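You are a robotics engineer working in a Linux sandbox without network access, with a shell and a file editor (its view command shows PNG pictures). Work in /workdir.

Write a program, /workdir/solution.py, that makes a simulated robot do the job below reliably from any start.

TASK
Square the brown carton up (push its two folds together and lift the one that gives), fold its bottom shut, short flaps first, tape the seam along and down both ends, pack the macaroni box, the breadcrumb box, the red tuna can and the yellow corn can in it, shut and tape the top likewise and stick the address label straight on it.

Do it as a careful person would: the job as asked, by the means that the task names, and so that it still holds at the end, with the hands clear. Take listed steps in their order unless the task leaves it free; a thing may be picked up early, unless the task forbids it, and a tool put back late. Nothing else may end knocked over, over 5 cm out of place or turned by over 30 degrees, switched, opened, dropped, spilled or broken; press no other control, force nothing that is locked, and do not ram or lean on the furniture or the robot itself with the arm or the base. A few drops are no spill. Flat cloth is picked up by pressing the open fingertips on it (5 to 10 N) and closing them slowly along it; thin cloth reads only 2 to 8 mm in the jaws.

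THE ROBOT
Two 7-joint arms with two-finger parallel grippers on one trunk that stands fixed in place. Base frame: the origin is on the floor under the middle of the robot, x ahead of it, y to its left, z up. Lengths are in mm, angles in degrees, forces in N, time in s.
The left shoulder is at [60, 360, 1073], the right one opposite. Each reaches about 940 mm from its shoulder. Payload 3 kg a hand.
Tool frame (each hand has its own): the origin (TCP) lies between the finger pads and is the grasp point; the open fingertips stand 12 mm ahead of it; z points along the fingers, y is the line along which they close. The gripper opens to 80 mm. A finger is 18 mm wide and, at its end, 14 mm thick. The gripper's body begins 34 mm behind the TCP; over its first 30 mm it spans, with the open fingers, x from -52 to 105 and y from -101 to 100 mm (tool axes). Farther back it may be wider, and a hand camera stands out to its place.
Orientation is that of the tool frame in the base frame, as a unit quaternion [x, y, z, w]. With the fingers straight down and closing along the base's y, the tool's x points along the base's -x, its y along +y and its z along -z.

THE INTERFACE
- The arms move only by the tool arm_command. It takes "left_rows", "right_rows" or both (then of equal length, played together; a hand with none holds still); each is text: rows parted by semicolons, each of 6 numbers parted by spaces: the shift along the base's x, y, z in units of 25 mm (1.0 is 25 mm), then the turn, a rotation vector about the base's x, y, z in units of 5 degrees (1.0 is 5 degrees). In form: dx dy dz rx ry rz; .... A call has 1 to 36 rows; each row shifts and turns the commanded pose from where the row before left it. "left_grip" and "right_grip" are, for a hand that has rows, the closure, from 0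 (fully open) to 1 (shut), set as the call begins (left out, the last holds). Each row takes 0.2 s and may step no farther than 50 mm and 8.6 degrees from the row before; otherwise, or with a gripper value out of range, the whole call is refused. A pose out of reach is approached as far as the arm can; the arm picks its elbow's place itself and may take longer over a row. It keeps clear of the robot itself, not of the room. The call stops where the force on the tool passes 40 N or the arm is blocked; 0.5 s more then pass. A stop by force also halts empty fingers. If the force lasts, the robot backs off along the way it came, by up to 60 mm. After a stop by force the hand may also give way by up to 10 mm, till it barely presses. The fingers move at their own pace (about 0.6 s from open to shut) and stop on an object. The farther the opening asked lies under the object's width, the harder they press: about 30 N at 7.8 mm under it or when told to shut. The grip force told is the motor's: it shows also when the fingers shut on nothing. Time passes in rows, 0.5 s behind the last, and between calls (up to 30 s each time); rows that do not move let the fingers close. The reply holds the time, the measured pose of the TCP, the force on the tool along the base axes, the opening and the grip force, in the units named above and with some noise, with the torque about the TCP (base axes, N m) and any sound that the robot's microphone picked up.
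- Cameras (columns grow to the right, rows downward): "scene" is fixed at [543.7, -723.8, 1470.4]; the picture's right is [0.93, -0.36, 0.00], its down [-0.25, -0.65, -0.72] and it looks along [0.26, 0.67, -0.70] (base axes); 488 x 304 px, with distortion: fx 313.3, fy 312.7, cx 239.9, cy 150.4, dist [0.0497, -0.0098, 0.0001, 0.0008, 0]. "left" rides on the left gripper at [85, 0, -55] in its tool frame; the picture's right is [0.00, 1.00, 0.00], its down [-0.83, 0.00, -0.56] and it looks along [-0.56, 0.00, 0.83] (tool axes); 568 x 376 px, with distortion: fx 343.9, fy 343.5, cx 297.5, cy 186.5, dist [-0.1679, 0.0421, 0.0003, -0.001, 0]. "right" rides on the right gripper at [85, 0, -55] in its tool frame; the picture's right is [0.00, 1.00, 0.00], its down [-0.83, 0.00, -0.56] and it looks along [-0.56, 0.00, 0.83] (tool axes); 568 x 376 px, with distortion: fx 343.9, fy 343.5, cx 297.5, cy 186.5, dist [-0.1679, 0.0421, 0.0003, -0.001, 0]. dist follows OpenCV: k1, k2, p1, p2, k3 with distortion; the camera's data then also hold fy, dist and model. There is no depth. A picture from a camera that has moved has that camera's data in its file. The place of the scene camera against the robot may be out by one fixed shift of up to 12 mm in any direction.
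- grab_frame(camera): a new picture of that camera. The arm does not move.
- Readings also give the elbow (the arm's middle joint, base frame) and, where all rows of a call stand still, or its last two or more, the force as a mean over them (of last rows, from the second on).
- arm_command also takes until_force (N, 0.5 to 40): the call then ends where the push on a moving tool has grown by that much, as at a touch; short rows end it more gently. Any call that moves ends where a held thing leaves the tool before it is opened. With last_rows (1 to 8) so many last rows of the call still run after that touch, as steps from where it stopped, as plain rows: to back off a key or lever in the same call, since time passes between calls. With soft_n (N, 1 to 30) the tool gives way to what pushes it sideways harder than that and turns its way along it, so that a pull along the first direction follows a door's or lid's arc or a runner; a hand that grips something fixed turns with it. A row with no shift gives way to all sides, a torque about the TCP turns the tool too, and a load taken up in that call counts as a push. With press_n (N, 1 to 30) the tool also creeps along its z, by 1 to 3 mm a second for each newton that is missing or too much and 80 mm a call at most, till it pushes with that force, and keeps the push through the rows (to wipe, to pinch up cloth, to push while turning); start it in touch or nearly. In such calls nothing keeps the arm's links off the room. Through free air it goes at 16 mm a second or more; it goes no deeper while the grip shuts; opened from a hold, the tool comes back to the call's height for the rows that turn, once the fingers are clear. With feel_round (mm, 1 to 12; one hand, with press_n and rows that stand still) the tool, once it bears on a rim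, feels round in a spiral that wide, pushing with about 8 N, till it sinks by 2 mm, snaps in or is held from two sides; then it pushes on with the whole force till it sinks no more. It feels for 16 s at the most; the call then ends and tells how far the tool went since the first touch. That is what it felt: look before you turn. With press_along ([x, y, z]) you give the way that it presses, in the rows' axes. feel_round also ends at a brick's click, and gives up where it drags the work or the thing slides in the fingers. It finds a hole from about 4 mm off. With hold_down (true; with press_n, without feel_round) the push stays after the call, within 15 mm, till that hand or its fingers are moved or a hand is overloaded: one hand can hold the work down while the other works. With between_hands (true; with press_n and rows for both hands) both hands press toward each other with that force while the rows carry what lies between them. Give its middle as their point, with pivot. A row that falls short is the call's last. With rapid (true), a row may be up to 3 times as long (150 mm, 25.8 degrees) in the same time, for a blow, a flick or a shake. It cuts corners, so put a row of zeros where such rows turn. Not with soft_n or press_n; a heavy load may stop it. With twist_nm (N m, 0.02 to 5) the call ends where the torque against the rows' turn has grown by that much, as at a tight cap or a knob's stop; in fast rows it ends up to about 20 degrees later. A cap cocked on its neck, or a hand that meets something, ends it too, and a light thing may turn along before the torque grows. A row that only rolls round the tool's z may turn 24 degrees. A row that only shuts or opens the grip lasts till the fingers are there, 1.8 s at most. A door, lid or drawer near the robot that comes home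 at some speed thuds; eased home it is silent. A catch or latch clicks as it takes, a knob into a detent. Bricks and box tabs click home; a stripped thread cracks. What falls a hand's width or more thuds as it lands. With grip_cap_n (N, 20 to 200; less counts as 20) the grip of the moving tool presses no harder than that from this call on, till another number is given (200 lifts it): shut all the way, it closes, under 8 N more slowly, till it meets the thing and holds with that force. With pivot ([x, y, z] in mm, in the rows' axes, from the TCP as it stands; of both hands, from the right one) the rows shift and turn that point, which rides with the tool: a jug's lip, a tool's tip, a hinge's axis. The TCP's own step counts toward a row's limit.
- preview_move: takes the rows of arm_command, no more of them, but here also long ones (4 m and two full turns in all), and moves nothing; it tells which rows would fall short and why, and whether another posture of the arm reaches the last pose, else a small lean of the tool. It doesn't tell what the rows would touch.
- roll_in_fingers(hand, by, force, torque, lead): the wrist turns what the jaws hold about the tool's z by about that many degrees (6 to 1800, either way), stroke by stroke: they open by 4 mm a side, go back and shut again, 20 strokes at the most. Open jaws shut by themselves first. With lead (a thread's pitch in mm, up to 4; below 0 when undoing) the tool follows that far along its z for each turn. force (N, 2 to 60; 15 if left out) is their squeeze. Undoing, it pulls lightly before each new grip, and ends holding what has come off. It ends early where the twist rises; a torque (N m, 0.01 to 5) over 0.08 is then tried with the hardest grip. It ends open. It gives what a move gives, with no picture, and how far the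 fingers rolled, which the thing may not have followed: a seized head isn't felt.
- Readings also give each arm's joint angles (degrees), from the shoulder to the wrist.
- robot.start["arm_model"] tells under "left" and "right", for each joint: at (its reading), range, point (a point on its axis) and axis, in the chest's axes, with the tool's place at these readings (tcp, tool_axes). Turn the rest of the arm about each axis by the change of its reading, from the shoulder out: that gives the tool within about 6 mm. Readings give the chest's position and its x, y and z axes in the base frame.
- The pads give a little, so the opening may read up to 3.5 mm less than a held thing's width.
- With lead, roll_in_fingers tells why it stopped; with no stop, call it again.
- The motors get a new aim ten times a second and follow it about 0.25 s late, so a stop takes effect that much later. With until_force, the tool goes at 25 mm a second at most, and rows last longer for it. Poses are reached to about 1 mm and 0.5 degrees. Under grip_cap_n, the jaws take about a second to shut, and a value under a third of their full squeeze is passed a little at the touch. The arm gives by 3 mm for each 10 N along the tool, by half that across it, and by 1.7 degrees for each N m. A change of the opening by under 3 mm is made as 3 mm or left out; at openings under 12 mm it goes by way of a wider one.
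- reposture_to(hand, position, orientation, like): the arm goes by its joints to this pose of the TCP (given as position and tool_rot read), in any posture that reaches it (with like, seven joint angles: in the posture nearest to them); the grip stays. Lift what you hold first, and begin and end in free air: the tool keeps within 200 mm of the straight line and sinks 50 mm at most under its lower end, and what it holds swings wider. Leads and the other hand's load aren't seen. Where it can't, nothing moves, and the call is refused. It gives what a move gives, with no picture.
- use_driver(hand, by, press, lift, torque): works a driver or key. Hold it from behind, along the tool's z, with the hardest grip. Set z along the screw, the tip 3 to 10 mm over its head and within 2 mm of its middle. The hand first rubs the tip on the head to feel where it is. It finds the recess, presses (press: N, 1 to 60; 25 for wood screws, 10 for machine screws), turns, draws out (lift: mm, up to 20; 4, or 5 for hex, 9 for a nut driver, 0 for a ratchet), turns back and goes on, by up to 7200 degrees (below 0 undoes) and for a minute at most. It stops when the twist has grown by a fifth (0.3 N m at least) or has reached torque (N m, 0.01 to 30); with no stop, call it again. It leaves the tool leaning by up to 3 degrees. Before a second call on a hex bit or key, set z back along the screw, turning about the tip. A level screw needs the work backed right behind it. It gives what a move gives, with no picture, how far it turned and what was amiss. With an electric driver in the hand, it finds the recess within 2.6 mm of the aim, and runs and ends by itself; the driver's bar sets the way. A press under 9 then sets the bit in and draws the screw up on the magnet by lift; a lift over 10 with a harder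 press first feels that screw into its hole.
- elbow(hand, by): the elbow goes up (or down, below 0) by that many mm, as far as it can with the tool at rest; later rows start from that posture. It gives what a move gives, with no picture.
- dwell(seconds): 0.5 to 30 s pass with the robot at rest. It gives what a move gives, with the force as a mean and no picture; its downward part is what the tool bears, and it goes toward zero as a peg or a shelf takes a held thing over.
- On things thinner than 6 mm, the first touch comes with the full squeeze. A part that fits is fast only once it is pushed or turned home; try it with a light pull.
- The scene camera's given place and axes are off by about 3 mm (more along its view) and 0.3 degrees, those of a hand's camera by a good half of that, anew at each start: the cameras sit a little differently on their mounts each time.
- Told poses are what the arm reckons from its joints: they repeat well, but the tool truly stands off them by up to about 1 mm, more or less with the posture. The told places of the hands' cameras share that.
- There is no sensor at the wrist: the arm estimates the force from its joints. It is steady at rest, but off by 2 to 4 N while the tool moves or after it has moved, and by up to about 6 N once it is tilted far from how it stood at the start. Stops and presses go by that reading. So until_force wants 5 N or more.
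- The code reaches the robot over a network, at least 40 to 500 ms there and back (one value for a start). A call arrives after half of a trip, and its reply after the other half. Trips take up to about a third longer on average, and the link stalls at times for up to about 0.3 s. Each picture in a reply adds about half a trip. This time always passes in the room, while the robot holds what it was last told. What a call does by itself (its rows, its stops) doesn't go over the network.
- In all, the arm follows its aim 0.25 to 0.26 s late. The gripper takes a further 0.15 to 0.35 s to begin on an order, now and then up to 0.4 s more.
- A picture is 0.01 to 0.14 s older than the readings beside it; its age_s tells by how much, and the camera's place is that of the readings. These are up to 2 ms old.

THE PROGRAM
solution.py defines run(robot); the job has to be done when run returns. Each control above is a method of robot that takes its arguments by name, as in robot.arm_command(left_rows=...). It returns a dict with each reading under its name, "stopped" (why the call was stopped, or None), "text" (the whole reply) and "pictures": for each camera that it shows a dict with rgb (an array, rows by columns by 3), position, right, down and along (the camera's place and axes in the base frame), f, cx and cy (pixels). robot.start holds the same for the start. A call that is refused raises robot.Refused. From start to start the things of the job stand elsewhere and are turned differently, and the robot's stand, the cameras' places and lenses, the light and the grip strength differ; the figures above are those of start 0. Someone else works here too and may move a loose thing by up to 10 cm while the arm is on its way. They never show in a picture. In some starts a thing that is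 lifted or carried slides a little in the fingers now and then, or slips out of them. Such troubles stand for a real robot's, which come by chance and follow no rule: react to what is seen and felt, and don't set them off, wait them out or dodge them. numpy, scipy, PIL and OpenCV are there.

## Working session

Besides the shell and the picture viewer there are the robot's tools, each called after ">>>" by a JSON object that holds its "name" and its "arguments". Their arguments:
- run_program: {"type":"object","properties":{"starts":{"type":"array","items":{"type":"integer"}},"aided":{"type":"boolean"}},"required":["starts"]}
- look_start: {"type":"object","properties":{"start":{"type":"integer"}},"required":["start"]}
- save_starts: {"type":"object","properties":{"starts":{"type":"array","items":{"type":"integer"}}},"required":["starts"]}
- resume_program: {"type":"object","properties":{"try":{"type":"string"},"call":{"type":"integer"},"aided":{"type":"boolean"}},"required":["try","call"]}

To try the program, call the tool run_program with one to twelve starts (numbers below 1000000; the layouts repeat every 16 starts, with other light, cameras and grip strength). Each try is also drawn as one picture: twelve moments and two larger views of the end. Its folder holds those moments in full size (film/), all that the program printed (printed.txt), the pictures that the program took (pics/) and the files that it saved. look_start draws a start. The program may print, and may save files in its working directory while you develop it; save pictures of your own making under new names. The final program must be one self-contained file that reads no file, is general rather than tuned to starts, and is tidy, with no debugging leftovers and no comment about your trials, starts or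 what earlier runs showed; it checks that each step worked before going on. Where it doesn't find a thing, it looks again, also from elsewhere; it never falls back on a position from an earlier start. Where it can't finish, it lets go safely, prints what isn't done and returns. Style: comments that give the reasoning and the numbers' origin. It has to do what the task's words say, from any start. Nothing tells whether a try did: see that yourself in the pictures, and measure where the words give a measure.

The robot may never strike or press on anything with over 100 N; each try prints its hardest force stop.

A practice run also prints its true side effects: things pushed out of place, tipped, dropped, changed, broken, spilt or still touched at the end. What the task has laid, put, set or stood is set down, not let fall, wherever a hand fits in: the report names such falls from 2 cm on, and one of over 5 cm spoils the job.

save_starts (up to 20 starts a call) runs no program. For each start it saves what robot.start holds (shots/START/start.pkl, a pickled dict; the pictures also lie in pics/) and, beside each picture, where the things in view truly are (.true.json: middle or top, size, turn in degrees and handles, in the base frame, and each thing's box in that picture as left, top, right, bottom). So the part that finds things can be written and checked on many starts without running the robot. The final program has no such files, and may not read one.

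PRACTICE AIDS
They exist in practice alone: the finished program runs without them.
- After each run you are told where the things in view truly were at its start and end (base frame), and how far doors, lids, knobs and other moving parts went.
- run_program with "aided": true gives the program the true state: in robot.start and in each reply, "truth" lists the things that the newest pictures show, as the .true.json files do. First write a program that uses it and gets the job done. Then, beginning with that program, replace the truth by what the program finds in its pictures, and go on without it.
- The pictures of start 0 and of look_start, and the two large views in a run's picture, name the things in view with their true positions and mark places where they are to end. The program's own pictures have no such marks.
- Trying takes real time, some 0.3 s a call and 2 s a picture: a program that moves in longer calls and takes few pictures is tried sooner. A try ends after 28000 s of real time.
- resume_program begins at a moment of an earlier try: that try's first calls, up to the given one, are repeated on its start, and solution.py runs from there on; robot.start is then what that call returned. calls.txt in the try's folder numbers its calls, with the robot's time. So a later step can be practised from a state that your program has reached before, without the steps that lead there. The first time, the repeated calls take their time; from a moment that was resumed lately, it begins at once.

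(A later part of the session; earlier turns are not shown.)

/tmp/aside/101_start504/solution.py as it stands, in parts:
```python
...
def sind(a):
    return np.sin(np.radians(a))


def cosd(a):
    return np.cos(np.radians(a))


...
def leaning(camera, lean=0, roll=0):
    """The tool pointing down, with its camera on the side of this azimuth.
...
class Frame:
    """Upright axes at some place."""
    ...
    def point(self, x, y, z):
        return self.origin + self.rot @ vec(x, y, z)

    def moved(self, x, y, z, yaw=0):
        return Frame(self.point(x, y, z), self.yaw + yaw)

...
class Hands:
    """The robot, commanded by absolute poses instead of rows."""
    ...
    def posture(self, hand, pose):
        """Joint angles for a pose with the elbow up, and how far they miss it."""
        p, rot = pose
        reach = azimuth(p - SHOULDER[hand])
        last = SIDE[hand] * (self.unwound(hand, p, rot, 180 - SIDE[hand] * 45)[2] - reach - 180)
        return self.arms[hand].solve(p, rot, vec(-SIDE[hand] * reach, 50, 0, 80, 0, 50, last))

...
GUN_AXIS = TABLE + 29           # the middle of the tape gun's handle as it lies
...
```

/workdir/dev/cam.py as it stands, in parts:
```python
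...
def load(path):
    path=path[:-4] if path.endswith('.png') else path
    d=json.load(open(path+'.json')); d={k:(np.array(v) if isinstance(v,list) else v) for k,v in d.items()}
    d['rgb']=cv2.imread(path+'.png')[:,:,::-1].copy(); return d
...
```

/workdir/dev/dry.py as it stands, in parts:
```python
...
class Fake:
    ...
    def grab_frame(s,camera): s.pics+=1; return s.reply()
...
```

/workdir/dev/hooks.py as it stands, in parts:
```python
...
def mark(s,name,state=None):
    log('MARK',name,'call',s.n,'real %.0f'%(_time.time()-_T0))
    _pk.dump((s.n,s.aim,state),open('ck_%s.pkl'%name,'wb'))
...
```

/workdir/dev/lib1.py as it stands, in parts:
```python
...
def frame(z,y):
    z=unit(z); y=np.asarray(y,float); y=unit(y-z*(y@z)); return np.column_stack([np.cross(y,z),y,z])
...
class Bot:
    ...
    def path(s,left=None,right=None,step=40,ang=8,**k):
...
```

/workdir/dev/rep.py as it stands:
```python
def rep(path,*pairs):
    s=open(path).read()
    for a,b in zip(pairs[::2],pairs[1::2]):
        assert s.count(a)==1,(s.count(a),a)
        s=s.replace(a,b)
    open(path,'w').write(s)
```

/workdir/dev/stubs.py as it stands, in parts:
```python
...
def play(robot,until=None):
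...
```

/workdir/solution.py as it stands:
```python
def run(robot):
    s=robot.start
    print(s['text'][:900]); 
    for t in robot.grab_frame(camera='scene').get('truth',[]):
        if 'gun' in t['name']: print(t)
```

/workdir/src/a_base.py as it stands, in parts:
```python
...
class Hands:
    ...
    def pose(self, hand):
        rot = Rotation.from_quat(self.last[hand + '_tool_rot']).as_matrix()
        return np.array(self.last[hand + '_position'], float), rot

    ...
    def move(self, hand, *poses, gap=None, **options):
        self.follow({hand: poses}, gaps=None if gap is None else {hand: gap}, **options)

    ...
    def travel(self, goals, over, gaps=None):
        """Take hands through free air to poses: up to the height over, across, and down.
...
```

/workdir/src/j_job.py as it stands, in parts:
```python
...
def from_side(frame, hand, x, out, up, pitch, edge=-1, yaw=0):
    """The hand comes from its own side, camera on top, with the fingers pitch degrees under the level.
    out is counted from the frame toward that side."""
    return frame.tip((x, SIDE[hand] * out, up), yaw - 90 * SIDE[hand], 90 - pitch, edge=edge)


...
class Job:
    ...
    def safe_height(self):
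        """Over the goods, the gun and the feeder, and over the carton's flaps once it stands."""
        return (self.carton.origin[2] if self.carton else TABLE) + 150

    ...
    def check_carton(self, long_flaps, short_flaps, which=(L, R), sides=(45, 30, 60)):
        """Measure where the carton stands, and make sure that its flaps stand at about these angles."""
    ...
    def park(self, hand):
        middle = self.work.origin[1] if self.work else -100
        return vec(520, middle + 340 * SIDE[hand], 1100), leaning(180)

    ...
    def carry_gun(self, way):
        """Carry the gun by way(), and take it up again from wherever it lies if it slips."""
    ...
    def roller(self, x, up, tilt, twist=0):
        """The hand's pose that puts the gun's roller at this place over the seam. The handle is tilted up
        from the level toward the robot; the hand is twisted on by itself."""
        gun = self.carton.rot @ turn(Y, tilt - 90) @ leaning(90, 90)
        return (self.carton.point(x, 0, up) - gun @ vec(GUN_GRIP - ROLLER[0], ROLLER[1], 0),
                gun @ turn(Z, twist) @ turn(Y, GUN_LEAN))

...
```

>>> {"name": "resume_program", "arguments": {"try": "101_start504", "call": 166, "aided": true}}

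```text
start 504: the program ran to its end; ended at 417 s after 1 calls; force stops 0; side effects: kit carton back bottom is still touched; kit tape gun is still touched; picture: runs/102_start504/film.png
truly, at the start (base frame, mm): brown carton middle [706.0, -48.0, 752.0], turned -94.0 degrees; macaroni box middle [913.0, -88.0, 770.0], turned 174.0 degrees; brown carton inside top [661.0, -44.0, 828.0], turned -94.0 degrees; breadcrumb box middle [882.0, -182.0, 767.0], turned 9.0 degrees; red tuna can middle [649.0, 137.0, 769.0], turned 130.0 degrees; yellow corn can middle [915.0, 127.0, 771.0], turned 164.0 degrees; address label middle [756.0, 235.0, 825.0], turned -74.0 degrees; label feeder middle [781.0, 242.0, 787.0], turned -74.0 degrees; brown carton back bottom flap middle [606.0, -190.0, 761.0], turned to 0.0 degrees (shut 90.0, open 0.0); brown carton right bottom flap middle [607.0, -226.0, 754.0], turned to -0.0 degrees (shut 90.0, open 0.0); brown carton back wall middle [694.0, -197.0, 761.0], turned to 178.0 degrees (shut 90.0, open 0.0); brown carton right wall middle [692.0, -232.0, 754.0], turned to 2.0 degrees (shut 90.0, open 0.0); brown carton front bottom flap middle [617.0, -41.0, 752.0], turned to 0.0 degrees (shut 90.0, open 0.0); brown carton left bottom flap middle [624.0, -6.0, 758.0], turned to 0.0 degrees (shut 90.0, open 0.0); brown carton left wall middle [708.0, -13.0, 758.0], turned to 2.0 degrees (shut 90.0, open 0.0)
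truly, at the end (base frame, mm): brown carton middle [668.0, -121.0, 876.0], turned 0.0 degrees; macaroni box middle [824.0, -190.0, 804.0], turned -89.0 degrees; brown carton inside top [668.0, -44.0, 921.0], turned 0.0 degrees; breadcrumb box middle [825.0, -187.0, 767.0], turned 90.0 degrees; red tuna can middle [644.0, 182.0, 769.0], turned -140.0 degrees; yellow corn can middle [584.0, 254.0, 771.0], turned -79.0 degrees; address label middle [756.0, 235.0, 825.0], turned -74.0 degrees; brown carton back bottom flap middle [674.0, -6.0, 927.0], turned to 90.1 degrees (shut 90.0, open 0.0); brown carton left bottom flap middle [598.0, -46.0, 923.0], turned to 89.8 degrees (shut 90.0, open 0.0); brown carton front bottom flap middle [668.0, -83.0, 927.0], turned to 90.1 degrees (shut 90.0, open 0.0); brown carton right bottom flap middle [745.0, -43.0, 923.0], turned to 89.8 degrees (shut 90.0, open 0.0); brown carton left wall middle [559.0, -45.0, 876.0], turned to 87.5 degrees (shut 90.0, open 0.0); brown carton right wall middle [783.0, -44.0, 876.0], turned to 87.5 degrees (shut 90.0, open 0.0); brown carton back top flap middle [674.0, 32.0, 788.0], turned to 0.8 degrees (shut 90.0, open 0.0); red tape gun middle [903.0, -397.0, 991.0], turned -9.0 degrees; brown carton left top flap middle [559.0, -45.0, 792.0], turned to -0.0 degrees (shut 90.0, open 0.0)
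truly, parts that move: brown carton back bottom flap turns from 90 (shut) to 0 (open) degrees: 0 at the start, -62.2 to 90.3 on the way, 90.1 at the end; brown carton right bottom flap turns from 90 (shut) to 0 (open) degrees: -0 at the start, -0 to 123.2 on the way, 89.8 at the end; brown carton back wall turns from 90 (shut) to 0 (open) degrees: 178 at the start, 45 to 178 on the way, 92.5 at the end; brown carton right wall turns from 90 (shut) to 0 (open) degrees: 2 at the start, 2 to 135 on the way, 87.5 at the end; brown carton front bottom flap turns from 90 (shut) to 0 (open) degrees: 0 at the start, -63.1 to 90.3 on the way, 90.1 at the end; brown carton left bottom flap turns from 90 (shut) to 0 (open) degrees: 0 at the start, 0 to 127.3 on the way, 89.8 at the end; brown carton left wall turns from 90 (shut) to 0 (open) degrees: 2 at the start, 2 to 135 on the way, 87.5 at the end; brown carton left top flap turns from 90 (shut) to 0 (open) degrees: 0 at the start, 0 to 0 on the way, -0 at the end
t: 416.8
left_position: [660.0, 15.2, 941.5]
left_tool_rot: [-0.583, 0.585, -0.399, -0.398]
left_contact_force: [0.9, 0.5, 2.1]
left_wrist_torque: [-0.22, 0.15, 0.07]
left_finger_gap: 79.8
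left_grasp_force: 0.1
left_joint angles: [27.4, 33.0, -11.2, 104.2, 91.4, 66.9, 47.3]
left_elbow: [280.0, 264.1, 1294.0]
right_position: [862.4, -408.1, 1116.7]
right_tool_rot: [0.993, -0.082, 0.089, 0.006]
right_contact_force: [0.4, 0.8, -1.2]
right_wrist_torque: [-0.31, 0.25, 0.06]
right_finger_gap: 22.1
right_grasp_force: 23.9
right_joint angles: [-7.7, 58.1, 17.1, 24.9, -16.0, 87.8, -171.1]
right_elbow: [370.0, -378.1, 1173.0]
right hand out of reach, approached as far as the arm can: row 26 (row 26: the arm is stretched; short by 5.0 mm and 0.0 degrees)
right joints allow a turn about the tool's z of: [290.0, -30.0]
chest position: [0.1, -0.1, 1073.0]
chest axes: [[1.0, 0.0, -0.0001], [0.0, 1.0, 0
{'name': 'red tape gun', 'centre': [903.0, -397.0, 991.0], 'size': [307.0, 125.0, 58.0], 'yaw': -9.0, 'tilt': 72, 'foot_top_z': [836.0, 1146.0], 'handles': [[872.0, -409.0, 1079.0]]}
```

```bash
cd /workdir; cp /tmp/final_v4.py solution.py; cat > /tmp/reach.py <<'E'
import pickle,glob,sys,types,numpy as np
exec(open('/workdir/solution.py').read())
f=sorted(glob.glob('/workdir/shots/*/start.pkl'))[0]
class Rb: start=pickle.load(open(f,'rb'))
h=Hands(Rb)
def raised(frame, angle, camera):
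    place = frame.point(248 - 283 * cosd(angle) + 29 * sind(angle), 0, 283 * sind(angle) + 29 * cosd(angle) - 29)
    return place, leaning(frame.yaw + camera, np.clip(angle - 20, 0, 50) * cosd(camera))
for home in [(760,-420,12),(747,-546,10),(772,-467,15),(751,-632,17)]:
  for back in (-50,-90,-120):
    g=Frame((home[0]-0,home[1],GUN_AXIS),home[2]).moved(back,30,6,-15)
    for cam in (180,0):
        over=raised(g,80,cam)[0]+60*Z
        print(home,back,cam,over.round(),['%.0f'%h.posture(R,p)[1] for p in [(over,raised(g,30,cam)[1]),(over,raised(g,45,cam)[1]),(over,raised(g,80,cam)[1]),raised(g,80,cam),raised(g,60,cam),raised(g,40,cam),raised(g,0,cam)]])
E
python3 /tmp/reach.py; python3 - <<'E'
import glob,json
r=[]
for f in sorted(glob.glob('/workdir/shots/*/**/*scene*.true.json',recursive=True))[:16]:
    d=json.load(open(f)); d=d if isinstance(d,list) else d.get('things',d)
    for t in d:
        if 'gun' in t['name']: r.append((f.split('/')[3],t['centre'][:2],t['handles'][0][:2],t['yaw']))
print(r)
E
grep -n "near_edge" solution.py | head
```

```text
(760, -420, 12) -50 180 [ 932. -413. 1100.] ['51', '8', '0', '0', '0', '0', '0']
(760, -420, 12) -50 0 [ 932. -413. 1100.] ['51', '8', '0', '0', '0', '0', '0']
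(760, -420, 12) -90 180 [ 893. -421. 1100.] ['20', '0', '0', '0', '0', '0', '0']
(760, -420, 12) -90 0 [ 893. -421. 1100.] ['20', '0', '0', '0', '0', '0', '0']
(760, -420, 12) -120 180 [ 863. -428. 1100.] ['0', '0', '0', '0', '0', '0', '0']
(760, -420, 12) -120 0 [ 863. -428. 1100.] ['0', '0', '0', '0', '0', '0', '0']
(747, -546, 10) -50 180 [ 919. -545. 1100.] ['55', '13', '0', '0', '0', '0', '0']
(747, -546, 10) -50 0 [ 919. -545. 1100.] ['55', '13', '0', '0', '0', '0', '0']
(747, -546, 10) -90 180 [ 880. -552. 1100.] ['26', '0', '0', '0', '0', '0', '0']
(747, -546, 10) -90 0 [ 880. -552. 1100.] ['26', '0', '0', '0', '0', '0', '0']
(747, -546, 10) -120 180 [ 850. -557. 1100.] ['5', '0', '0', '0', '0', '0', '0']
(747, -546, 10) -120 0 [ 850. -557. 1100.] ['5', '0', '0', '0', '0', '0', '0']
(772, -467, 15) -50 180 [ 943. -451. 1100.] ['62', '20', '0', '0', '0', '0', '0']
(772, -467, 15) -50 0 [ 943. -451. 1100.] ['62', '20', '0', '0', '0', '0', '0']
(772, -467, 15) -90 180 [ 905. -461. 1100.] ['33', '0', '0', '0', '0', '0', '0']
(772, -467, 15) -90 0 [ 905. -461. 1100.] ['33', '0', '0', '0', '0', '0', '0']
(772, -467, 15) -120 180 [ 876. -469. 1100.] ['11', '0', '0', '0', '0', '0', '0']
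(772, -467, 15) -120 0 [ 876. -469. 1100.] ['11', '0', '0', '0', '0', '0', '0']
(751, -632, 17) -50 180 [ 922. -610. 1100.] ['71', '31', '0', '0', '0', '0', '0']
(751, -632, 17) -50 0 [ 922. -610. 1100.] ['71', '31', '0', '0', '0', '0', '0']
(751, -632, 17) -90 180 [ 883. -622. 1100.] ['45', '4', '0', '0', '0', '0', '0']
(751, -632, 17) -90 0 [ 883. -622. 1100.] ['45', '4', '0', '0', '0', '0', '0']
(751, -632, 17) -120 180 [ 855. -630. 1100.] ['26', '0', '0', '0', '0', '0', '0']
(751, -632, 17) -120 0 [ 855. -630. 1100.] ['26', '0', '0', '0', '0', '0', '0']
[('1', [747.0, -646.0], [658.0, -679.0], 10.0), ('11', [747.0, -496.0], [658.0, -530.0], 10.0), ('13', [742.0, -518.0], [652.0, -549.0], 9.0), ('3', [747.0, -396.0], [658.0, -430.0], 10.0), ('7', [751.0, -632.0], [667.0, -676.0], 17.0), ('9', [746.0, -553.0], [657.0, -588.0], 11.0)]
730:def see_fallen_gun(views, near_edge):
745:    ways = [way for way in (handle, handle.moved(0, 0, 0, 180)) if way.point(ROLL[0], 0, 0)[0] > near_edge]
872:        self.near_edge = self.left_edge = None
949:            self.near_edge, self.left_edge = see_table(views)
1120:            return min(self.clearance(outline, [name]), outline[:, 0].min() - self.near_edge + 8,
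1184:        x, roll = self.near_edge + 120, self.things['tape roll'].outline()[:, 1].max()
1222:        best = vec(self.near_edge + (38 if name == CORN else 128), self.work.origin[1] + side * 240, TABLE)
1224:        grid = [Frame((x, y, TABLE), 90) for x in self.near_edge + np.arange(38, 300, 15) for y in ys
1557:            gun = self.from_above(see_fallen_gun, self.near_edge, which=[R])
```

```bash
cd /workdir; for d in runs/098_*; do echo -n "${d##*t} L$(( ${d##*t} % 16 )) "; grep -m1 "SEE gun" $d/log.txt | cut -c1-50; done; sed -n 1178,1200p solution.py; sed -n 1008,1075p solution.py
```

```text
315 L11 SEE gun  [ 658.5 -528.4  779. ] y10.4 [37.8] q0.98
400 L0 SEE gun  [ 686.3 -507.7  779. ] y14.9 [37.8] q0.98
401 L1 SEE gun  [ 658.5 -680.1  779. ] y11.9 [37.6] q0.96
402 L2 SEE gun  [ 685.3 -522.3  779. ] y14.0 [37.4] q0.96
403 L3 SEE gun  [ 658.9 -431.8  779. ] y10.4 [37.7] q0.97
404 L4 SEE gun  [ 659.5 -723.1  779. ] y10.0 [36.9] q0.82
405 L5 SEE gun  [ 656.4 -625.7  779. ] y10.1 [37.6] q0.94
406 L6 SEE gun  [ 667.5 -530.1  779. ] y13.1 [37.9] q0.99
407 L7 SEE gun  [ 667.4 -674.   779. ] y17.1 [37.3] q0.85
408 L8 SEE gun  [ 717.5 -398.5  779. ] y6.3 [37.3] q0.98/
409 L9 SEE gun  [ 659.8 -584.1  779. ] y11.2 [37.8] q0.98
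410 L10 SEE gun  [ 659.  -577.9  779. ] y10.0 [37.8] q0.99
            self.from_above(self.take_stock)
        raise Trouble('the things would not stay in their places')

    def choose_places(self):
        """The carton stays as far right as it lies, away from the feeder, with its flaps ending just over the
        table's edge, where a hand can get low."""
        x, roll = self.near_edge + 120, self.things['tape roll'].outline()[:, 1].max()
        fold = max(self.flat.origin[1] + 185, -160)         # the left hand reaches no farther
        # At first the right hand needs 45 mm between the flat carton, 370 mm wide, and the tape roll.
        self.fold = Frame((x, max(fold, roll + 415), TABLE))
        # Later the left hand has to reach down into the carton, and the cans need table beside it.
        self.work = Frame((x, max(max(fold, roll + 370) - LENGTH / 2, min(-175, self.left_edge - 230)), TABLE))

    def can_to_move(self):
        """A can that has to move, and places for it. One that has no good place yet may wait for its turn,
        unless it is in the way; then the other one has to give up its place."""
        cans = sorted(CANS, key=lambda name: -self.things[name].origin[1])
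        strays = [name for name in cans if not (self.waits(name) or self.stands_well(name, self.things[name], 0))]
        urgent = any(self.in_the_way(self.things[name], 0) for name in strays)
        for name in strays + [name for name in cans if urgent and name not in strays]:
            spots = self.good_spots(name)
            if spots:
                return name, spots
    def attempt(self):
        """Moves whose outcome is looked at afterwards anyway: if one is stopped, the hands just let go."""
        try:
            yield
        except Stopped:
            self.let_go()

    # Moving the goods

    def clearance(self, points, but, also=()):
        return min(thing.distance(points) for thing in [*also, *(t for name, t in self.things.items() if name not in but)])

    def fits(self, hand, pose, gap, but, aside=0, also=()):
        """Whether the hand gets down to this pose and away again, with a few mm to spare."""
        for p in (pose, away(pose, 30, aside), away(pose, 90, aside), shifted(away(pose, 90, aside), 50 * Z)):
            points = hand_points(p, gap)
            if points[:, 2].min() < TABLE + 2 or self.clearance(points, but, also) < 3:
                return False
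        return all(self.hands.reaches(hand, shifted(p, 3 * unit(pose[0] - SHOULDER[hand])))
                   for p in (pose, away(pose, 90, aside)))

    def still_there(self, hand, name):
        """Take a close look, since someone may have moved the thing while the hand was on its way."""
        thing = self.things[name]
        with suppress(NotSeen):
            seen = see_goods([self.look(hand)], name, thing)
            if np.linalg.norm(seen.origin - thing.origin) < 8 and abs(seen.turned_from(thing)) < 8:
                self.things[name] = seen
                return True
        self.things[name] = self.from_above(see_goods, name, thing)
        return False

    def pick(self, hand, name, choose, aside=0):
        """Take a thing, or tell that there is no way to. choose() gives the grasp for where it lies now, as
        Block.grasp takes it."""
        hands = self.hands
        for _ in range(6):
            thing, grasp = self.things[name], choose()
            if not grasp:
                return False
            self.travel_alone(hand, away(thing.grasp(*grasp), 90, aside))
            if not self.still_there(hand, name):
                continue
            pose = self.things[name].grasp(grasp[0] + self.things[name].turned_from(thing), *grasp[1:])
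            hands.move(hand, away(pose, 35, aside), gap=thing.size[1] + 16)
            if hands.take_hold(hand, pose, thing.size[1]):
                with suppress(Slipped):
                    hands.move(hand, shifted(pose, 8 * Z), shifted(away(pose, 80, aside), 8 * Z), step=20)
                    return True
            hands.move(hand, hands.aim[hand], away(pose, 90, aside), gap=thing.size[1] + 16)
        raise Trouble('could not take hold of the ' + name)

    def shift_goods(self, hand, name, spots):
        """Move a thing to the first of these places that the hand can take it to."""
        hands, gap, depth = self.hands, SIZES[name][1] + 16, SIZES[name][2] / 2 - 1
        plan = []

        def cameras(thing):
            return (90, 105, 75, 120, 60, 150, 30, 180, 0, -30, 210) if thing.cylinder else (thing.yaw, thing.yaw + 180)

        def grasps(thing):
            """Leaning, rolling and gripping a box's near end all add to the reach, but rolled pads lie askew."""
            far = [(45, 0)] if thing.cylinder else [(35, -18), (45, -18), (45, 20 - thing.size[0] / 2)]
            for roll in (0,) if thing.cylinder else (0, -5, 5, -10, 10, -15, 15):
                for (lean, along), camera in product([(0, 0), (12, 0), (24, 0), (35, 0)] + far, cameras(thing)):
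                    yield camera, lean, roll, depth, along

        def gets_down(pose):
```

```bash
cd /workdir; grep -h "near_edge\|SEE table" runs/098_*/log.txt | head -3; python3 - <<'E'
import pickle,glob
src=open('/tmp/reach.py').read().split('for home')[0]
exec(src)
for home in [(658,-528,10),(686,-508,15),(658,-680,12),(659,-432,10),(659,-723,10),(667,-674,17),(717,-398,6)]:
  for x in (608,590):
    H=Frame((home[0],home[1],GUN_AXIS),home[2])
    g=H.moved(x-home[0],30,6,-15)
    for cam in (180,0):
        over=raised(g,80,cam)[0]+60*Z
        print(home,x,cam,over.round(),['%.0f'%h.posture(R,p)[1] for p in [(over+20*Z,raised(g,30,cam)[1]),(over,raised(g,30,cam)[1]),(over,raised(g,80,cam)[1]),raised(g,80,cam),raised(g,60,cam),raised(g,40,cam),raised(g,0,cam)]])
E
ls dev/*.py | tr '\n' ' '; grep -l "swivel\|find_gun" dev/*.py | tr '\n' ' '; cat dev/hooks.py | cut -c1-220
```

```text
(658, -528, 10) 608 180 [ 830. -527. 1100.] ['0', '0', '0', '0', '0', '0', '0']
(658, -528, 10) 608 0 [ 830. -527. 1100.] ['0', '0', '0', '0', '0', '0', '0']
(658, -528, 10) 590 180 [ 812. -530. 1100.] ['0', '0', '0', '0', '0', '0', '0']
(658, -528, 10) 590 0 [ 812. -530. 1100.] ['0', '0', '0', '0', '0', '0', '0']
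(686, -508, 15) 608 180 [ 830. -499. 1100.] ['0', '0', '0', '0', '0', '0', '0']
(686, -508, 15) 608 0 [ 830. -499. 1100.] ['0', '0', '0', '0', '0', '0', '0']
(686, -508, 15) 590 180 [ 813. -504. 1100.] ['0', '0', '0', '0', '0', '0', '0']
(686, -508, 15) 590 0 [ 813. -504. 1100.] ['0', '0', '0', '0', '0', '0', '0']
(658, -680, 12) 608 180 [ 830. -673. 1100.] ['24', '19', '0', '0', '0', '0', '0']
(658, -680, 12) 608 0 [ 830. -673. 1100.] ['24', '19', '0', '0', '0', '0', '0']
(658, -680, 12) 590 180 [ 812. -677. 1100.] ['13', '8', '0', '0', '0', '0', '0']
(658, -680, 12) 590 0 [ 812. -677. 1100.] ['13', '8', '0', '0', '0', '0', '0']
(659, -432, 10) 608 180 [ 830. -431. 1100.] ['0', '0', '0', '0', '0', '0', '0']
(659, -432, 10) 608 0 [ 830. -431. 1100.] ['0', '0', '0', '0', '0', '0', '0']
(659, -432, 10) 590 180 [ 812. -434. 1100.] ['0', '0', '0', '0', '0', '0', '0']
(659, -432, 10) 590 0 [ 812. -434. 1100.] ['0', '0', '0', '0', '0', '0', '0']
(659, -723, 10) 608 180 [ 830. -722. 1100.] ['39', '35', '0', '0', '0', '0', '0']
(659, -723, 10) 608 0 [ 830. -722. 1100.] ['39', '35', '0', '0', '0', '0', '0']
(659, -723, 10) 590 180 [ 812. -725. 1100.] ['28', '23', '0', '0', '0', '0', '0']
(659, -723, 10) 590 0 [ 812. -725. 1100.] ['28', '23', '0', '0', '0', '0', '0']
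(667, -674, 17) 608 180 [ 829. -655. 1100.] ['19', '14', '0', '0', '0', '0', '0']
(667, -674, 17) 608 0 [ 829. -655. 1100.] ['19', '14', '0', '0', '0', '0', '0']
(667, -674, 17) 590 180 [ 812. -660. 1100.] ['8', '3', '0', '0', '0', '0', '0']
(667, -674, 17) 590 0 [ 812. -660. 1100.] ['8', '3', '0', '0', '0', '0', '0']
(717, -398, 6) 608 180 [ 830. -415. 1100.] ['0', '0', '0', '0', '0', '0', '0']
(717, -398, 6) 608 0 [ 830. -415. 1100.] ['0', '0', '0', '0', '0', '0', '0']
(717, -398, 6) 590 180 [ 812. -417. 1100.] ['0', '0', '0', '0', '0', '0', '0']
(717, -398, 6) 590 0 [ 812. -417. 1100.] ['0', '0', '0', '0', '0', '0', '0']
dev/align.py dev/armgap.py dev/cam.py dev/dry.py dev/dry2.py dev/e1.py dev/e10.py dev/e2.py dev/e3.py dev/e4.py dev/e5.py dev/e6.py dev/e7.py dev/e8.py dev/e9.py dev/ends.py dev/f1.py dev/f2.py dev/f3.py dev/f4.py dev/f5.py dev/f6.py dev/f7.py dev/f8.py dev/g1.py dev/g2.py dev/g3.py dev/g4.py dev/g5.py dev/g6.py dev/g7.py dev/g8.py dev/gapfn.py dev/h1.py dev/h2.py dev/h3.py dev/h4.py dev/h5.py dev/h6.py dev/h7.py dev/hooks.py dev/i1.py dev/i2.py dev/i3.py dev/i4.py dev/i5.py dev/i6.py dev/i7.py dev/i8.py dev/i9.py dev/j1.py dev/j2.py dev/j3.py dev/j4.py dev/j5.py dev/j6.py dev/k1.py dev/k2.py dev/k3.py dev/k4.py dev/k5.py dev/k6.py dev/kin.py dev/lay.py dev/lib0.py dev/lib1.py dev/m1.py dev/m10.py dev/m2.py dev/m3.py dev/m4.py dev/m5.py dev/m9.py dev/mont.py dev/n1.py dev/p.py dev/pf.py dev/qs.py dev/rep.py dev/stubs.py dev/tab.py dev/vis.py dev/m2.py 
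import pickle as _pk, time as _time
np.set_printoptions(precision=1, suppress=True, linewidth=220)
_log=open('log.txt','w'); _T0=_time.time()
def log(*a): print(*a,file=_log,flush=True)
Hands.n=0; Hands.quiet=False
_call=Hands.call
def _c(s,name,**k):
    r=_call(s,name,**k); s.n+=1
    if name=='grab_frame': log(f'#{s.n} pic {k["camera"]}'); s.shot=r
    elif name!='arm_command' and 'left_position' in r and 'hand' in k: show(s,k['hand'],name)
    return r
Hands.call=_c
def show(s,h,tag=''):
    l=s.last
    import re
    txt=[x for x in l['text'].split('\n') if not re.match(r'(left|right)_[a-z_ ]+:|chest |t:|stops so far|(left|right) joints allow',x)]
    log(f"#{s.n} t{l['t']:.0f} {h[0]} {tag}",' '.join('%.1f'%v for v in l[h+'_position']),'F',' '.join('%.1f'%v for v in l[h+'_contact_force']),'T',' '.join('%.2f'%v for v in l[h+'_wrist_torque']),'g%.1f'%l[h+'_finger_ga
_f=Hands.follow
def _fo(s,ways,**k):
    import sys
    f=sys._getframe(1); where=''
    while f and not where:
        if type(f.f_locals.get('self')).__name__=='Job': where='%s:%d'%(f.f_code.co_name[:9],f.f_lineno)
        f=f.f_back
    try: return _f(s,ways,**k)
    finally:
        for h,w in ways.items():
            p,rot=s.pose(h); show(s,h,where+' e%.1f/%.1f'%(np.linalg.norm(p-w[-1][0]),np.linalg.norm(turn_between(rot,w[-1][1]))))
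Hands.follow=_fo
def truth(s,*keys):
    o=[]
    for t in s.shot.get('truth',[]):
        n=t['name']
        if any(k in n for k in keys or ['']) and 'inside' not in n:
            n=n.replace('brown carton ','').replace(' flap','').replace('bottom','b').replace(' top',' t').replace(' wall',' W')
            o.append(f"{n} {t['now']:.0f}" + (f"@{[int(x) for x in t['centre']]}" if ' W' in n else '') if 'now' in t else f"{n} {[int(x) for x in t['centre']]} y{t['yaw']:.0f} t{t['tilt']}")
    if o: log('   TRUTH','; '.join(sorted(o)))
def pic(s,cam,*keys):
    p=s.look(cam); truth(s,*(keys or ['carton'])); return p
def mark(s,name,state=None):
    log('MARK',name,'call',s.n,'real %.0f'%(_time.time()-_T0))
    _pk.dump((s.n,s.aim,state),open('ck_%s.pkl'%name,'wb'))
def restore(s):
    s.n,s.aim,state=_pk.loads(_CK); return state
def tv(s,name):
    for t in s.last.get('truth',[]):
        if t['name']=='brown carton '+name or t['name']==name: return t
```

```bash
cd /workdir; python3 - <<'E'
import sys; sys.path.insert(0,'dev')
from rep import rep
rep('src/j_job.py','''        hands = self.hands
        start, goal = gun.moved(0, 0, 35 * sind(gun.pitch)), self.gun_home.moved(-50, 30, 6, -15)
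''','''        hands, home, start = self.hands, self.gun_home, gun.moved(0, 0, 35 * sind(gun.pitch))
        # Any farther out or to the right, the arm could not hold it upright.
        goal = Frame((self.near_edge + 55, max(home.origin[1] + 20, -600), GUN_AXIS + 6), -5)
''')
E
cat dev/m2.py | cut -c1-200; sed -n 946,1006p solution.py; sed -n '/^def run/,$p' solution.py; grep -n "def let_go" -A22 solution.py
```

```text
def run(robot):
    try: go(robot)
    except Trouble as e: log('TROUBLE',e)
    [robot.grab_frame(camera=c) for c in (R,'scene')]
def go(robot):
    job=play0(robot); h=job.hands; job.gun=None; job.carry_gun(job.gun_to_home); log("HOME")
    for i in range(2):
        g=job.from_above(see_fallen_gun,which=[R]); g.roll=180
        job.swivel_gun(g); h.grip(R,50); h.shift(R,60*Z); log('FLIPPED')
        job.gun=None; job.carry_gun(job.gun_to_home); log('HOME'); pic(h if 0 else job,R) if 0 else None
    def take_stock(self, views):
        """Find all that lies on the table beside the flat carton."""
        if not self.work:
            self.near_edge, self.left_edge = see_table(views)
        self.set_flat(see_flat(views, self.flat))
        for name in SIZES:
            hidden = name == BREADCRUMBS and self.things[MACARONI].origin[2] > TABLE + 10
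            if not hidden:
                self.things[name] = see_goods(views, name, self.things.get(name))
        self.gun, self.label = see_gun(views, self.gun), see_label(views, self.label)
        self.things['gun'] = Block(self.gun.moved(93, -15, -29), (310, 60, 58))
        self.things['tape roll'] = Block(self.gun.moved(*ROLL - 29 * Z), (110, 110, 58), cylinder=True)
        self.things['feeder'] = Block(self.label.moved(72, 0, -75), (145, 120, 76))

    def set_flat(self, flat):
        self.flat = flat
        self.things['flat'] = Block(flat, (2 * FLAP + WALL, LENGTH + WIDTH, 12))

    def look_at_carton(self, which=(L, R), along=45):
        target = self.carton.point(10, 0, -45)
        self.hands.travel({h: self.view(h, target, -along * SIDE[h], 40, 460) for h in which},
                          self.carton.origin[2] + 170, gaps={h: 80 for h in which})
        for hand in which:
            self.hands.unwind(hand, 25)
        return [self.look(h) for h in which]

    def check_carton(self, long_flaps, short_flaps, which=(L, R), sides=(45, 30, 60)):
        """Measure where the carton stands, and make sure that its flaps stand at about these angles."""
        for along in sides:
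            views = self.look_at_carton(which, along)
            try:
                self.carton = see_carton(views, self.carton, long_flaps, short_flaps)
                return views
            except NotSeen:
                if along == sides[-1]:
                    raise

    def park(self, hand):
        middle = self.work.origin[1] if self.work else -100
        return vec(520, middle + 340 * SIDE[hand], 1100), leaning(180)

    def travel_alone(self, hand, pose, gap=80):
        """One hand goes to work while the other gets out of its way."""
        other = L if hand == R else R
        self.hands.travel({hand: pose, other: self.park(other)}, self.safe_height(), gaps={hand: gap})

    def let_go(self):
        """Put back what a hand still holds, and take both hands up out of the way."""
        hands = self.hands
        hands.settle((L, R))
        for hand in (R, L):
            with suppress(Trouble, hands.robot.Refused):
                if hand in hands.holds:
                    width, pose = hands.holds[hand]
                    hands.put(hand, pose, self.safe_height(), width + 14)
            with suppress(Trouble, hands.robot.Refused):
                hands.grip(hand, max(hands.gap(hand), 20))
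                hands.meets(hand, backed(hands.aim[hand], 30))
            with suppress(Trouble, hands.robot.Refused):
                hands.travel({hand: self.park(hand)}, self.safe_height())

def run(robot):
    job = Job(robot)
    steps = job.steps()
    for done, (name, step) in enumerate(steps):
        try:
            step()
        except (Trouble, robot.Refused) as trouble:
            job.let_go()
            print('Could not %s: %s.' % (name, trouble))
            print('Not done: %s.' % '; '.join(name for name, _ in steps[done:]))
            return
    print('The carton is packed, taped and labelled.')
992:    def let_go(self):
993-        """Put back what a hand still holds, and take both hands up out of the way."""
994-        hands = self.hands
995-        hands.settle((L, R))
996-        for hand in (R, L):
997-            with suppress(Trouble, hands.robot.Refused):
998-                if hand in hands.holds:
999-                    width, pose = hands.holds[hand]
1000-                    hands.put(hand, pose, self.safe_height(), width + 14)
1001-            with suppress(Trouble, hands.robot.Refused):
1002-                hands.grip(hand, max(hands.gap(hand), 20))
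1003-                hands.meets(hand, backed(hands.aim[hand], 30))
1004-            with suppress(Trouble, hands.robot.Refused):
1005-                hands.travel({hand: self.park(hand)}, self.safe_height())
1006-
1007-    @contextmanager
1008-    def attempt(self):
1009-        """Moves whose outcome is looked at afterwards anyway: if one is stopped, the hands just let go."""
1010-        try:
1011-            yield
1012-        except Stopped:
1013-            self.let_go()
1014-
```

```bash
cd /workdir; grep -H -E "r (gun_to|roll|take_gun|swivel|run_gun)[^ ]* .*left the tool" runs/0[6-9]*/log.txt | sed -E 's/runs\///; s/\/log.txt:#[0-9]+//; s/ F .* g([0-9.]+) q.*stopped in/ g\1/; s/\(right.*//' | cut -c1-120 | awk '!s[$1 $2]++' | head -30; for d in runs/081_* runs/094_* runs/095_* runs/101_*; do n=$(grep -c "has lost" $d/printed.txt); [ $n -gt 0 ] && echo -n "${d##*/}:$(grep -c 'right hand has' $d/printed.txt)R$(grep -c 'left hand has' $d/printed.txt)L "; done
```

```text
060_start1 t792 r run_gun:1450 e282.1/69.6 763.0 -453.8 1040.4 g0.0 row 9 
060_start11 t670 r take_gun:1430 e61.0/0.3 713.9 -518.7 868.0 g0.0 row 4 
062_start1 t792 r gun_to_ca:1463 e242.5/115.0 722.5 -389.8 1009.0 g0.0 row 5 
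063_start107 t328 r gun_to_ho:1466 e119.4/0.4 712.6 -480.6 933.4 g0.0 row 19 
073_start107 t700 r gun_to_ca:1543 e55.8/0.3 718.3 -412.1 813.7 g0.0 row 5 
073_start113 t764 r gun_to_ca:1544 e256.5/114.1 728.2 -387.1 1008.9 g0.0 row 5 
073_start115 t386 r gun_to_ca:1544 e420.0/120.1 710.9 -381.4 962.6 g0.0 row 4 
076_start107 t388 r swivel_gu:1542 e147.9/30.4 705.0 -629.7 943.9 g18.5 row 10 
077_start122 t420 r gun_to_ho:1562 e4.3/0.8 712.6 -531.6 817.5 g0.0 row 32 
077_start122 t866 r gun_to_ca:1558 e61.3/0.3 716.8 -465.1 814.6 g0.0 row 5 
077_start123 t697 r gun_to_ca:1558 e25.6/0.2 718.5 -367.7 814.9 g0.0 row 7 
077_start124 t467 r gun_to_ho:1562 e172.9/0.5 748.5 -524.4 986.9 g0.0 row 18 
092_start107 t841 r gun_to_ho:1590 e1.8/0.3 713.2 -480.6 815.6 g0.0 row 13 
093_start122 t557 r gun_to_ho:1590 e2.4/0.6 712.8 -530.6 815.5 g0.0 row 35 
093_start124 t469 r gun_to_ho:1590 e2.5/0.2 750.3 -521.2 815.9 g0.0 row 21 
093_start124 t492 r gun_to_ho:1590 e1.5/0.3 750.0 -522.1 815.2 g0.0 row 14 
093_start210 t320 r gun_to_ca:1587 e331.7/106.2 754.8 -461.5 1087.0 g0.0 row 11 
098_start400 t386 r gun_to_ho:1623 e51.7/0.4 737.6 -494.0 865.7 g0.0 row 21 
098_start410 t421 r gun_to_ho:1623 e117.0/0.3 712.9 -529.9 931.0 g0.0 row 31 
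094_start300:1R0L 094_start306:3R0L 094_start309:1R0L 094_start311:1R0L 095_start316:0R2L 095_start321:1R0L 101_start500:1R0L 101_start504:1R0L 101_start506:0R1L 101_start508:1R0L 
```

```bash
cd /workdir; cat > dev/x1.py <<'E'
import random,sys as _s
INJ={'left':None}
_c2=Hands.call
def _inj(s,name,**k):
    if name=='arm_command' and INJ['left'] is not None and R in s.holds and 'right_rows' in k and 'left_rows' not in k and 'until_force' not in k:
        f=_s._getframe(1); names=[]
        while f: names.append(f.f_code.co_name); f=f.f_back
        if 'gun_to_carton' in names or 'gun_to_home' in names:
            rows=k['right_rows'].split('; ')
            if INJ['left']<len(rows):
                n=INJ['left']; INJ['left']=None
                if n>2: _c2(s,name,right_rows='; '.join(rows[:n-2]))
                _c2(s,name,right_rows='; '.join(rows[max(0,n-2):n+1]),right_grip=0.2)
                r=dict(_c2(s,name,right_rows='0 0 0 0 0 0; 0 0 0 0 0 0',right_grip=1)); r['stopped']='injected'
                log('DROP','carton' if 'gun_to_carton' in names else 'home',n,s.pose(R)[0],'gap',s.gap(R))
                return r
            INJ['left']-=len(rows)
    return _c2(s,name,**k)
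Hands.call=_inj
for _n in ('topple_gun','slide_gun','swivel_gun'):
    def _w(j,g,_o=getattr(Job,_n),_n=_n):
        log('ACT',_n); return _o(j,g)
    setattr(Job,_n,_w)
def cycles(job,robot,n,seed):
    rnd=random.Random(seed); h=job.hands; job.gun_home=None
    for i in range(n):
        INJ['left']=rnd.randrange(4,66); log('CYCLE',i,INJ['left'])
        mark(h,'c%d'%i,(6,_pk.dumps({k:v for k,v in job.__dict__.items() if k!='hands'})))
        try:
            job.carry_gun(job.gun_to_carton)
            h.move(R,job.roller(160,130,80),job.roller(-205,130,70),job.roller(-205,100,70))
            job.gun=None
            job.carry_gun(job.gun_to_home)
            log('OK',i,'dropped' if INJ['left'] is None else 'no drop')
        except Exception as e:
            import traceback; log(traceback.format_exc()[-500:]); log('BAD',i,e); print('BAD',i,e)
            for c in (R,'scene'): robot.grab_frame(camera=c)
            return
def run(robot):
    job=play(robot,5)
    job.check_carton(90, 90, [R], sides=(90, 75, 45))
    job.hands.move(L, from_side(job.carton, L, -10, 130, 85, 22), step=20); job.hands.travel({L:job.park(L)},job.safe_height())
    cycles(job,robot,5,int(abs(robot.start['right_position'][0]*1000+robot.start['left_position'][1]*77)))
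E
dev/b x1.py
```

```text
(no output)
```

>>> {"name": "run_program", "arguments": {"starts": [600,601,602,603,604,605,606,607,608,609,612,615], "aided": true}}

```text
start 600: the program crashed; ended at 142 s after 91 calls; force stops 0; side effects: none; picture: runs/103_start600/film.png
truly, at the start (base frame, mm): brown carton middle [706.0, -48.0, 752.0], turned -94.0 degrees; macaroni box middle [913.0, -88.0, 770.0], turned 174.0 degrees; brown carton inside top [661.0, -44.0, 828.0], turned -94.0 degrees; breadcrumb box middle [882.0, -182.0, 767.0], turned 9.0 degrees; red tuna can middle [649.0, 137.0, 769.0], turned 130.0 degrees; yellow corn can middle [915.0, 127.0, 771.0], turned 164.0 degrees; address label middle [756.0, 235.0, 825.0], turned -74.0 degrees; brown carton back bottom flap middle [606.0, -190.0, 761.0], turned to 0.0 degrees (shut 90.0, open 0.0); brown carton back wall middle [694.0, -197.0, 761.0], turned to 178.0 degrees (shut 90.0, open 0.0); brown carton front bottom flap middle [617.0, -41.0, 752.0], turned to 0.0 degrees (shut 90.0, open 0.0); brown carton left bottom flap middle [624.0, -6.0, 758.0], turned to 0.0 degrees (shut 90.0, open 0.0); brown carton back top flap middle [783.0, -204.0, 761.0], turned to 0.0 degrees (shut 90.0, open 0.0); brown carton left wall middle [708.0, -13.0, 758.0], turned to 2.0 degrees (shut 90.0, open 0.0); label feeder middle [781.0, 242.0, 787.0], turned -74.0 degrees; brown carton front top flap middle [794.0, -54.0, 752.0], turned to 0.0 degrees (shut 90.0, open 0.0); red tape gun middle [809.0, -371.0, 779.0], turned 6.0 degrees
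truly, at the end (base frame, mm): brown carton middle [670.0, -1.0, 752.0], turned -91.0 degrees; macaroni box middle [913.0, -88.0, 770.0], turned 174.0 degrees; brown carton inside top [626.0, 0.0, 828.0], turned -91.0 degrees; breadcrumb box middle [857.0, -253.0, 767.0], turned 7.0 degrees; red tuna can middle [644.0, 181.0, 769.0], turned -140.0 degrees; yellow corn can middle [584.0, 241.0, 771.0], turned -77.0 degrees; address label middle [756.0, 235.0, 825.0], turned -74.0 degrees; red tape gun middle [809.0, -371.0, 779.0], turned 6.0 degrees; brown carton back top flap middle [757.0, -152.0, 761.0], turned to 0.0 degrees (shut 90.0, open 0.0); brown carton back wall middle [668.0, -150.0, 761.0], turned to 178.0 degrees (shut 90.0, open 0.0); brown carton front top flap middle [759.0, -2.0, 752.0], turned to 0.0 degrees (shut 90.0, open 0.0); brown carton back bottom flap middle [579.0, -149.0, 761.0], turned to 0.0 degrees (shut 90.0, open 0.0); leaflet middle [1094.0, -120.0, 883.0], turned -90.0 degrees; brown carton left top flap middle [756.0, 33.0, 758.0], turned to 0.0 degrees (shut 90.0, open 0.0); brown carton left wall middle [671.0, 35.0, 758.0], turned to 2.0 degrees (shut 90.0, open 0.0); brown carton front bottom flap middle [582.0, 1.0, 752.0], turned to 0.1 degrees (shut 90.0, open 0.0)
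truly, parts that move: brown carton back bottom flap turns from 90 (shut) to 0 (open) degrees: 0 at the start, 0 to 0 on the way, 0 at the end; brown carton back wall turns from 90 (shut) to 0 (open) degrees: 178 at the start, 178 to 178 on the way, 178 at the end; brown carton front bottom flap turns from 90 (shut) to 0 (open) degrees: 0 at the start, 0 to 0.1 on the way, 0.1 at the end; brown carton left bottom flap turns from 90 (shut) to 0 (open) degrees: 0 at the start, 0 to 0 on the way, 0 at the end; brown carton back top flap turns from 90 (shut) to 0 (open) degrees: 0 at the start, 0 to 0 on the way, 0 at the end; brown carton left wall turns from 90 (shut) to 0 (open) degrees: 2 at the start, 2 to 2 on the way, 2 at the end; brown carton front top flap turns from 90 (shut) to 0 (open) degrees: 0 at the start, 0 to 0 on the way, 0 at the end; brown carton right bottom flap turns from 90 (shut) to 0 (open) degrees: -0 at the start, -0 to -0 on the way, -0 at the end
FAILED make room for the carton found no way to move the breadcrumb box
Traceback (most recent call last):
  File "solution.py", line 2040, in run
    job.check_carton(90, 90, [R], sides=(90, 75, 45))
    ~~~~~~~~~~~~~~~~^^^^^^^^^^^^^^^^^^^^^^^^^^^^^^^^^
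  File "solution.py", line 967, in check_carton
    views = self.look_at_carton(which, along)
  File "solution.py", line 957, in look_at_carton
    target = self.carton.point(10, 0, -45)
             ^^^^^^^^^^^^^^^^^
AttributeError: 'NoneType' object has no attribute 'point'

start 601: the program ran to its end; ended at 494 s after 226 calls; force stops 1, the hardest at 40 N; side effects: none; picture: runs/103_start601/film.png
truly, at the start (base frame, mm): brown carton middle [723.0, -200.0, 752.0], turned -101.0 degrees; macaroni box middle [915.0, -171.0, 770.0], turned -85.0 degrees; brown carton inside top [679.0, -191.0, 828.0], turned -101.0 degrees; breadcrumb box middle [902.0, -356.0, 767.0], turned -27.0 degrees; red tuna can middle [761.0, -2.0, 769.0], turned -95.0 degrees; yellow corn can middle [658.0, 84.0, 771.0], turned -166.0 degrees; address label middle [905.0, 82.0, 825.0], turned -79.0 degrees; brown carton back bottom flap middle [608.0, -330.0, 761.0], turned to 0.0 degrees (shut 90.0, open 0.0); brown carton right bottom flap middle [605.0, -365.0, 754.0], turned to -0.0 degrees (shut 90.0, open 0.0); brown carton front bottom flap middle [636.0, -183.0, 752.0], turned to 0.0 degrees (shut 90.0, open 0.0); brown carton back wall middle [695.0, -347.0, 761.0], turned to 178.0 degrees (shut 90.0, open 0.0); brown carton right wall middle [688.0, -382.0, 754.0], turned to 2.0 degrees (shut 90.0, open 0.0); brown carton left bottom flap middle [646.0, -149.0, 758.0], turned to 0.0 degrees (shut 90.0, open 0.0); label feeder middle [930.0, 87.0, 787.0], turned -79.0 degrees; brown carton left wall middle [730.0, -165.0, 758.0], turned to 2.0 degrees (shut 90.0, open 0.0); brown carton back top flap middle [782.0, -364.0, 761.0], turned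 to 0.0 degrees (shut 90.0, open 0.0)
truly, at the end (base frame, mm): brown carton middle [717.0, -112.0, 876.0], turned 0.0 degrees; macaroni box middle [826.0, -342.0, 804.0], turned -89.0 degrees; brown carton inside top [717.0, -35.0, 921.0], turned 0.0 degrees; breadcrumb box middle [826.0, -339.0, 767.0], turned -89.0 degrees; red tuna can middle [719.0, 70.0, 769.0], turned -81.0 degrees; yellow corn can middle [585.0, 63.0, 771.0], turned -166.0 degrees; address label middle [905.0, 82.0, 825.0], turned -79.0 degrees; red tape gun middle [770.0, -498.0, 779.0], turned -101.0 degrees; brown carton back bottom flap middle [720.0, 12.0, 951.0], turned to 51.3 degrees (shut 90.0, open 0.0); brown carton left bottom flap middle [645.0, -36.0, 925.0], turned to 88.1 degrees (shut 90.0, open 0.0); wooden linen tray middle [803.0, -808.0, 767.0], turned -90.0 degrees; brown carton left wall middle [607.0, -35.0, 876.0], turned to 88.7 degrees (shut 90.0, open 0.0); brown carton back wall middle [720.0, 42.0, 876.0], turned to 91.3 degrees (shut 90.0, open 0.0); brown carton front bottom flap middle [717.0, -81.0, 950.0], turned to 52.9 degrees (shut 90.0, open 0.0); brown carton left top flap middle [607.0, -35.0, 792.0], turned to -0.0 degrees (shut 90.0, open 0.0); brown carton right bottom flap middle [792.0, -34.0, 925.0], turned to 88.0 degrees (shut 90.0, open 0.0)
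truly, parts that move: brown carton back bottom flap turns from 90 (shut) to 0 (open) degrees: 0 at the start, -62.2 to 90.3 on the way, 51.3 at the end; brown carton right bottom flap turns from 90 (shut) to 0 (open) degrees: -0 at the start, -1.4 to 126 on the way, 88 at the end; brown carton front bottom flap turns from 90 (shut) to 0 (open) degrees: 0 at the start, -63.1 to 90.3 on the way, 52.9 at the end; brown carton back wall turns from 90 (shut) to 0 (open) degrees: 178 at the start, 45 to 178 on the way, 91.3 at the end; brown carton right wall turns from 90 (shut) to 0 (open) degrees: 2 at the start, 2 to 135 on the way, 88.7 at the end; brown carton left bottom flap turns from 90 (shut) to 0 (open) degrees: 0 at the start, 0 to 124.9 on the way, 88.1 at the end; brown carton left wall turns from 90 (shut) to 0 (open) degrees: 2 at the start, 2 to 135 on the way, 88.7 at the end; brown carton back top flap turns from 90 (shut) to 0 (open) degrees: 0 at the start, -0.2 to 1.7 on the way, 1.4 at the end
The right hand has lost what it held.
BAD 0 could not lay the tape gun right

start 602: the program ran to its end; ended at 443 s after 195 calls; force stops 0; side effects: none; picture: runs/103_start602/film.png
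truly, at the start (base frame, mm): brown carton middle [723.0, -175.0, 752.0], turned -90.0 degrees; macaroni box middle [918.0, -100.0, 770.0], turned -87.0 degrees; brown carton inside top [678.0, -175.0, 828.0], turned -90.0 degrees; breadcrumb box middle [916.0, -215.0, 767.0], turned -178.0 degrees; red tuna can middle [691.0, 9.0, 769.0], turned -167.0 degrees; yellow corn can middle [601.0, -8.0, 771.0], turned 174.0 degrees; address label middle [848.0, 95.0, 825.0], turned -90.0 degrees; brown carton back bottom flap middle [634.0, -325.0, 761.0], turned to 0.0 degrees (shut 90.0, open 0.0); brown carton right bottom flap middle [638.0, -360.0, 754.0], turned to -0.0 degrees (shut 90.0, open 0.0); brown carton back wall middle [723.0, -325.0, 761.0], turned to 178.0 degrees (shut 90.0, open 0.0); brown carton right wall middle [723.0, -361.0, 754.0], turned to 2.0 degrees (shut 90.0, open 0.0); brown carton front bottom flap middle [634.0, -175.0, 752.0], turned to 0.0 degrees (shut 90.0, open 0.0); label feeder middle [874.0, 95.0, 787.0], turned -90.0 degrees; brown carton left bottom flap middle [638.0, -140.0, 758.0], turned to 0.0 degrees (shut 90.0, open 0.0); red tape gun middle [747.0, -546.0, 779.0], turned 10.0 degrees; brown carton right top flap middle [808.0, -360.0, 754.0], turned to -0.0 degrees (shut 90.0, open 0.0)
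truly, at the end (base frame, mm): brown carton middle [286.0, -269.0, 2.0], turned -164.0 degrees; macaroni box middle [824.0, -372.0, 794.0], turned -79.0 degrees; breadcrumb box middle [827.0, -301.0, 767.0], turned -88.0 degrees; red tuna can middle [719.0, 63.0, 769.0], turned -93.0 degrees; yellow corn can middle [584.0, 64.0, 771.0], turned 174.0 degrees; address label middle [848.0, 95.0, 825.0], turned -90.0 degrees
truly, parts that move: brown carton back bottom flap turns from 90 (shut) to 0 (open) degrees: 0 at the start, -63.1 to 90.3 on the way, 51.6 at the end; brown carton right bottom flap turns from 90 (shut) to 0 (open) degrees: -0 at the start, -1 to 125 on the way, 88.7 at the end; brown carton back wall turns from 90 (shut) to 0 (open) degrees: 178 at the start, 45 to 178 on the way, 92.4 at the end; brown carton right wall turns from 90 (shut) to 0 (open) degrees: 2 at the start, 2 to 135 on the way, 87.6 at the end; brown carton front bottom flap turns from 90 (shut) to 0 (open) degrees: 0 at the start, -64 to 90.3 on the way, 53.1 at the end; brown carton left bottom flap turns from 90 (shut) to 0 (open) degrees: 0 at the start, 0 to 125.6 on the way, 88.7 at the end; brown carton right top flap turns from 90 (shut) to 0 (open) degrees: -0 at the start, -0 to -0 on the way, -0 at the end; brown carton back top flap turns from 90 (shut) to 0 (open) degrees: 0 at the start, 0 to 1.7 on the way, 1.7 at the end
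The right hand has lost what it held.
The right hand has lost what it held.
BAD 1 the tape gun lies out of reach

start 603: the program ran to its end; ended at 435 s after 161 calls; force stops 0; side effects: none; picture: runs/103_start603/film.png
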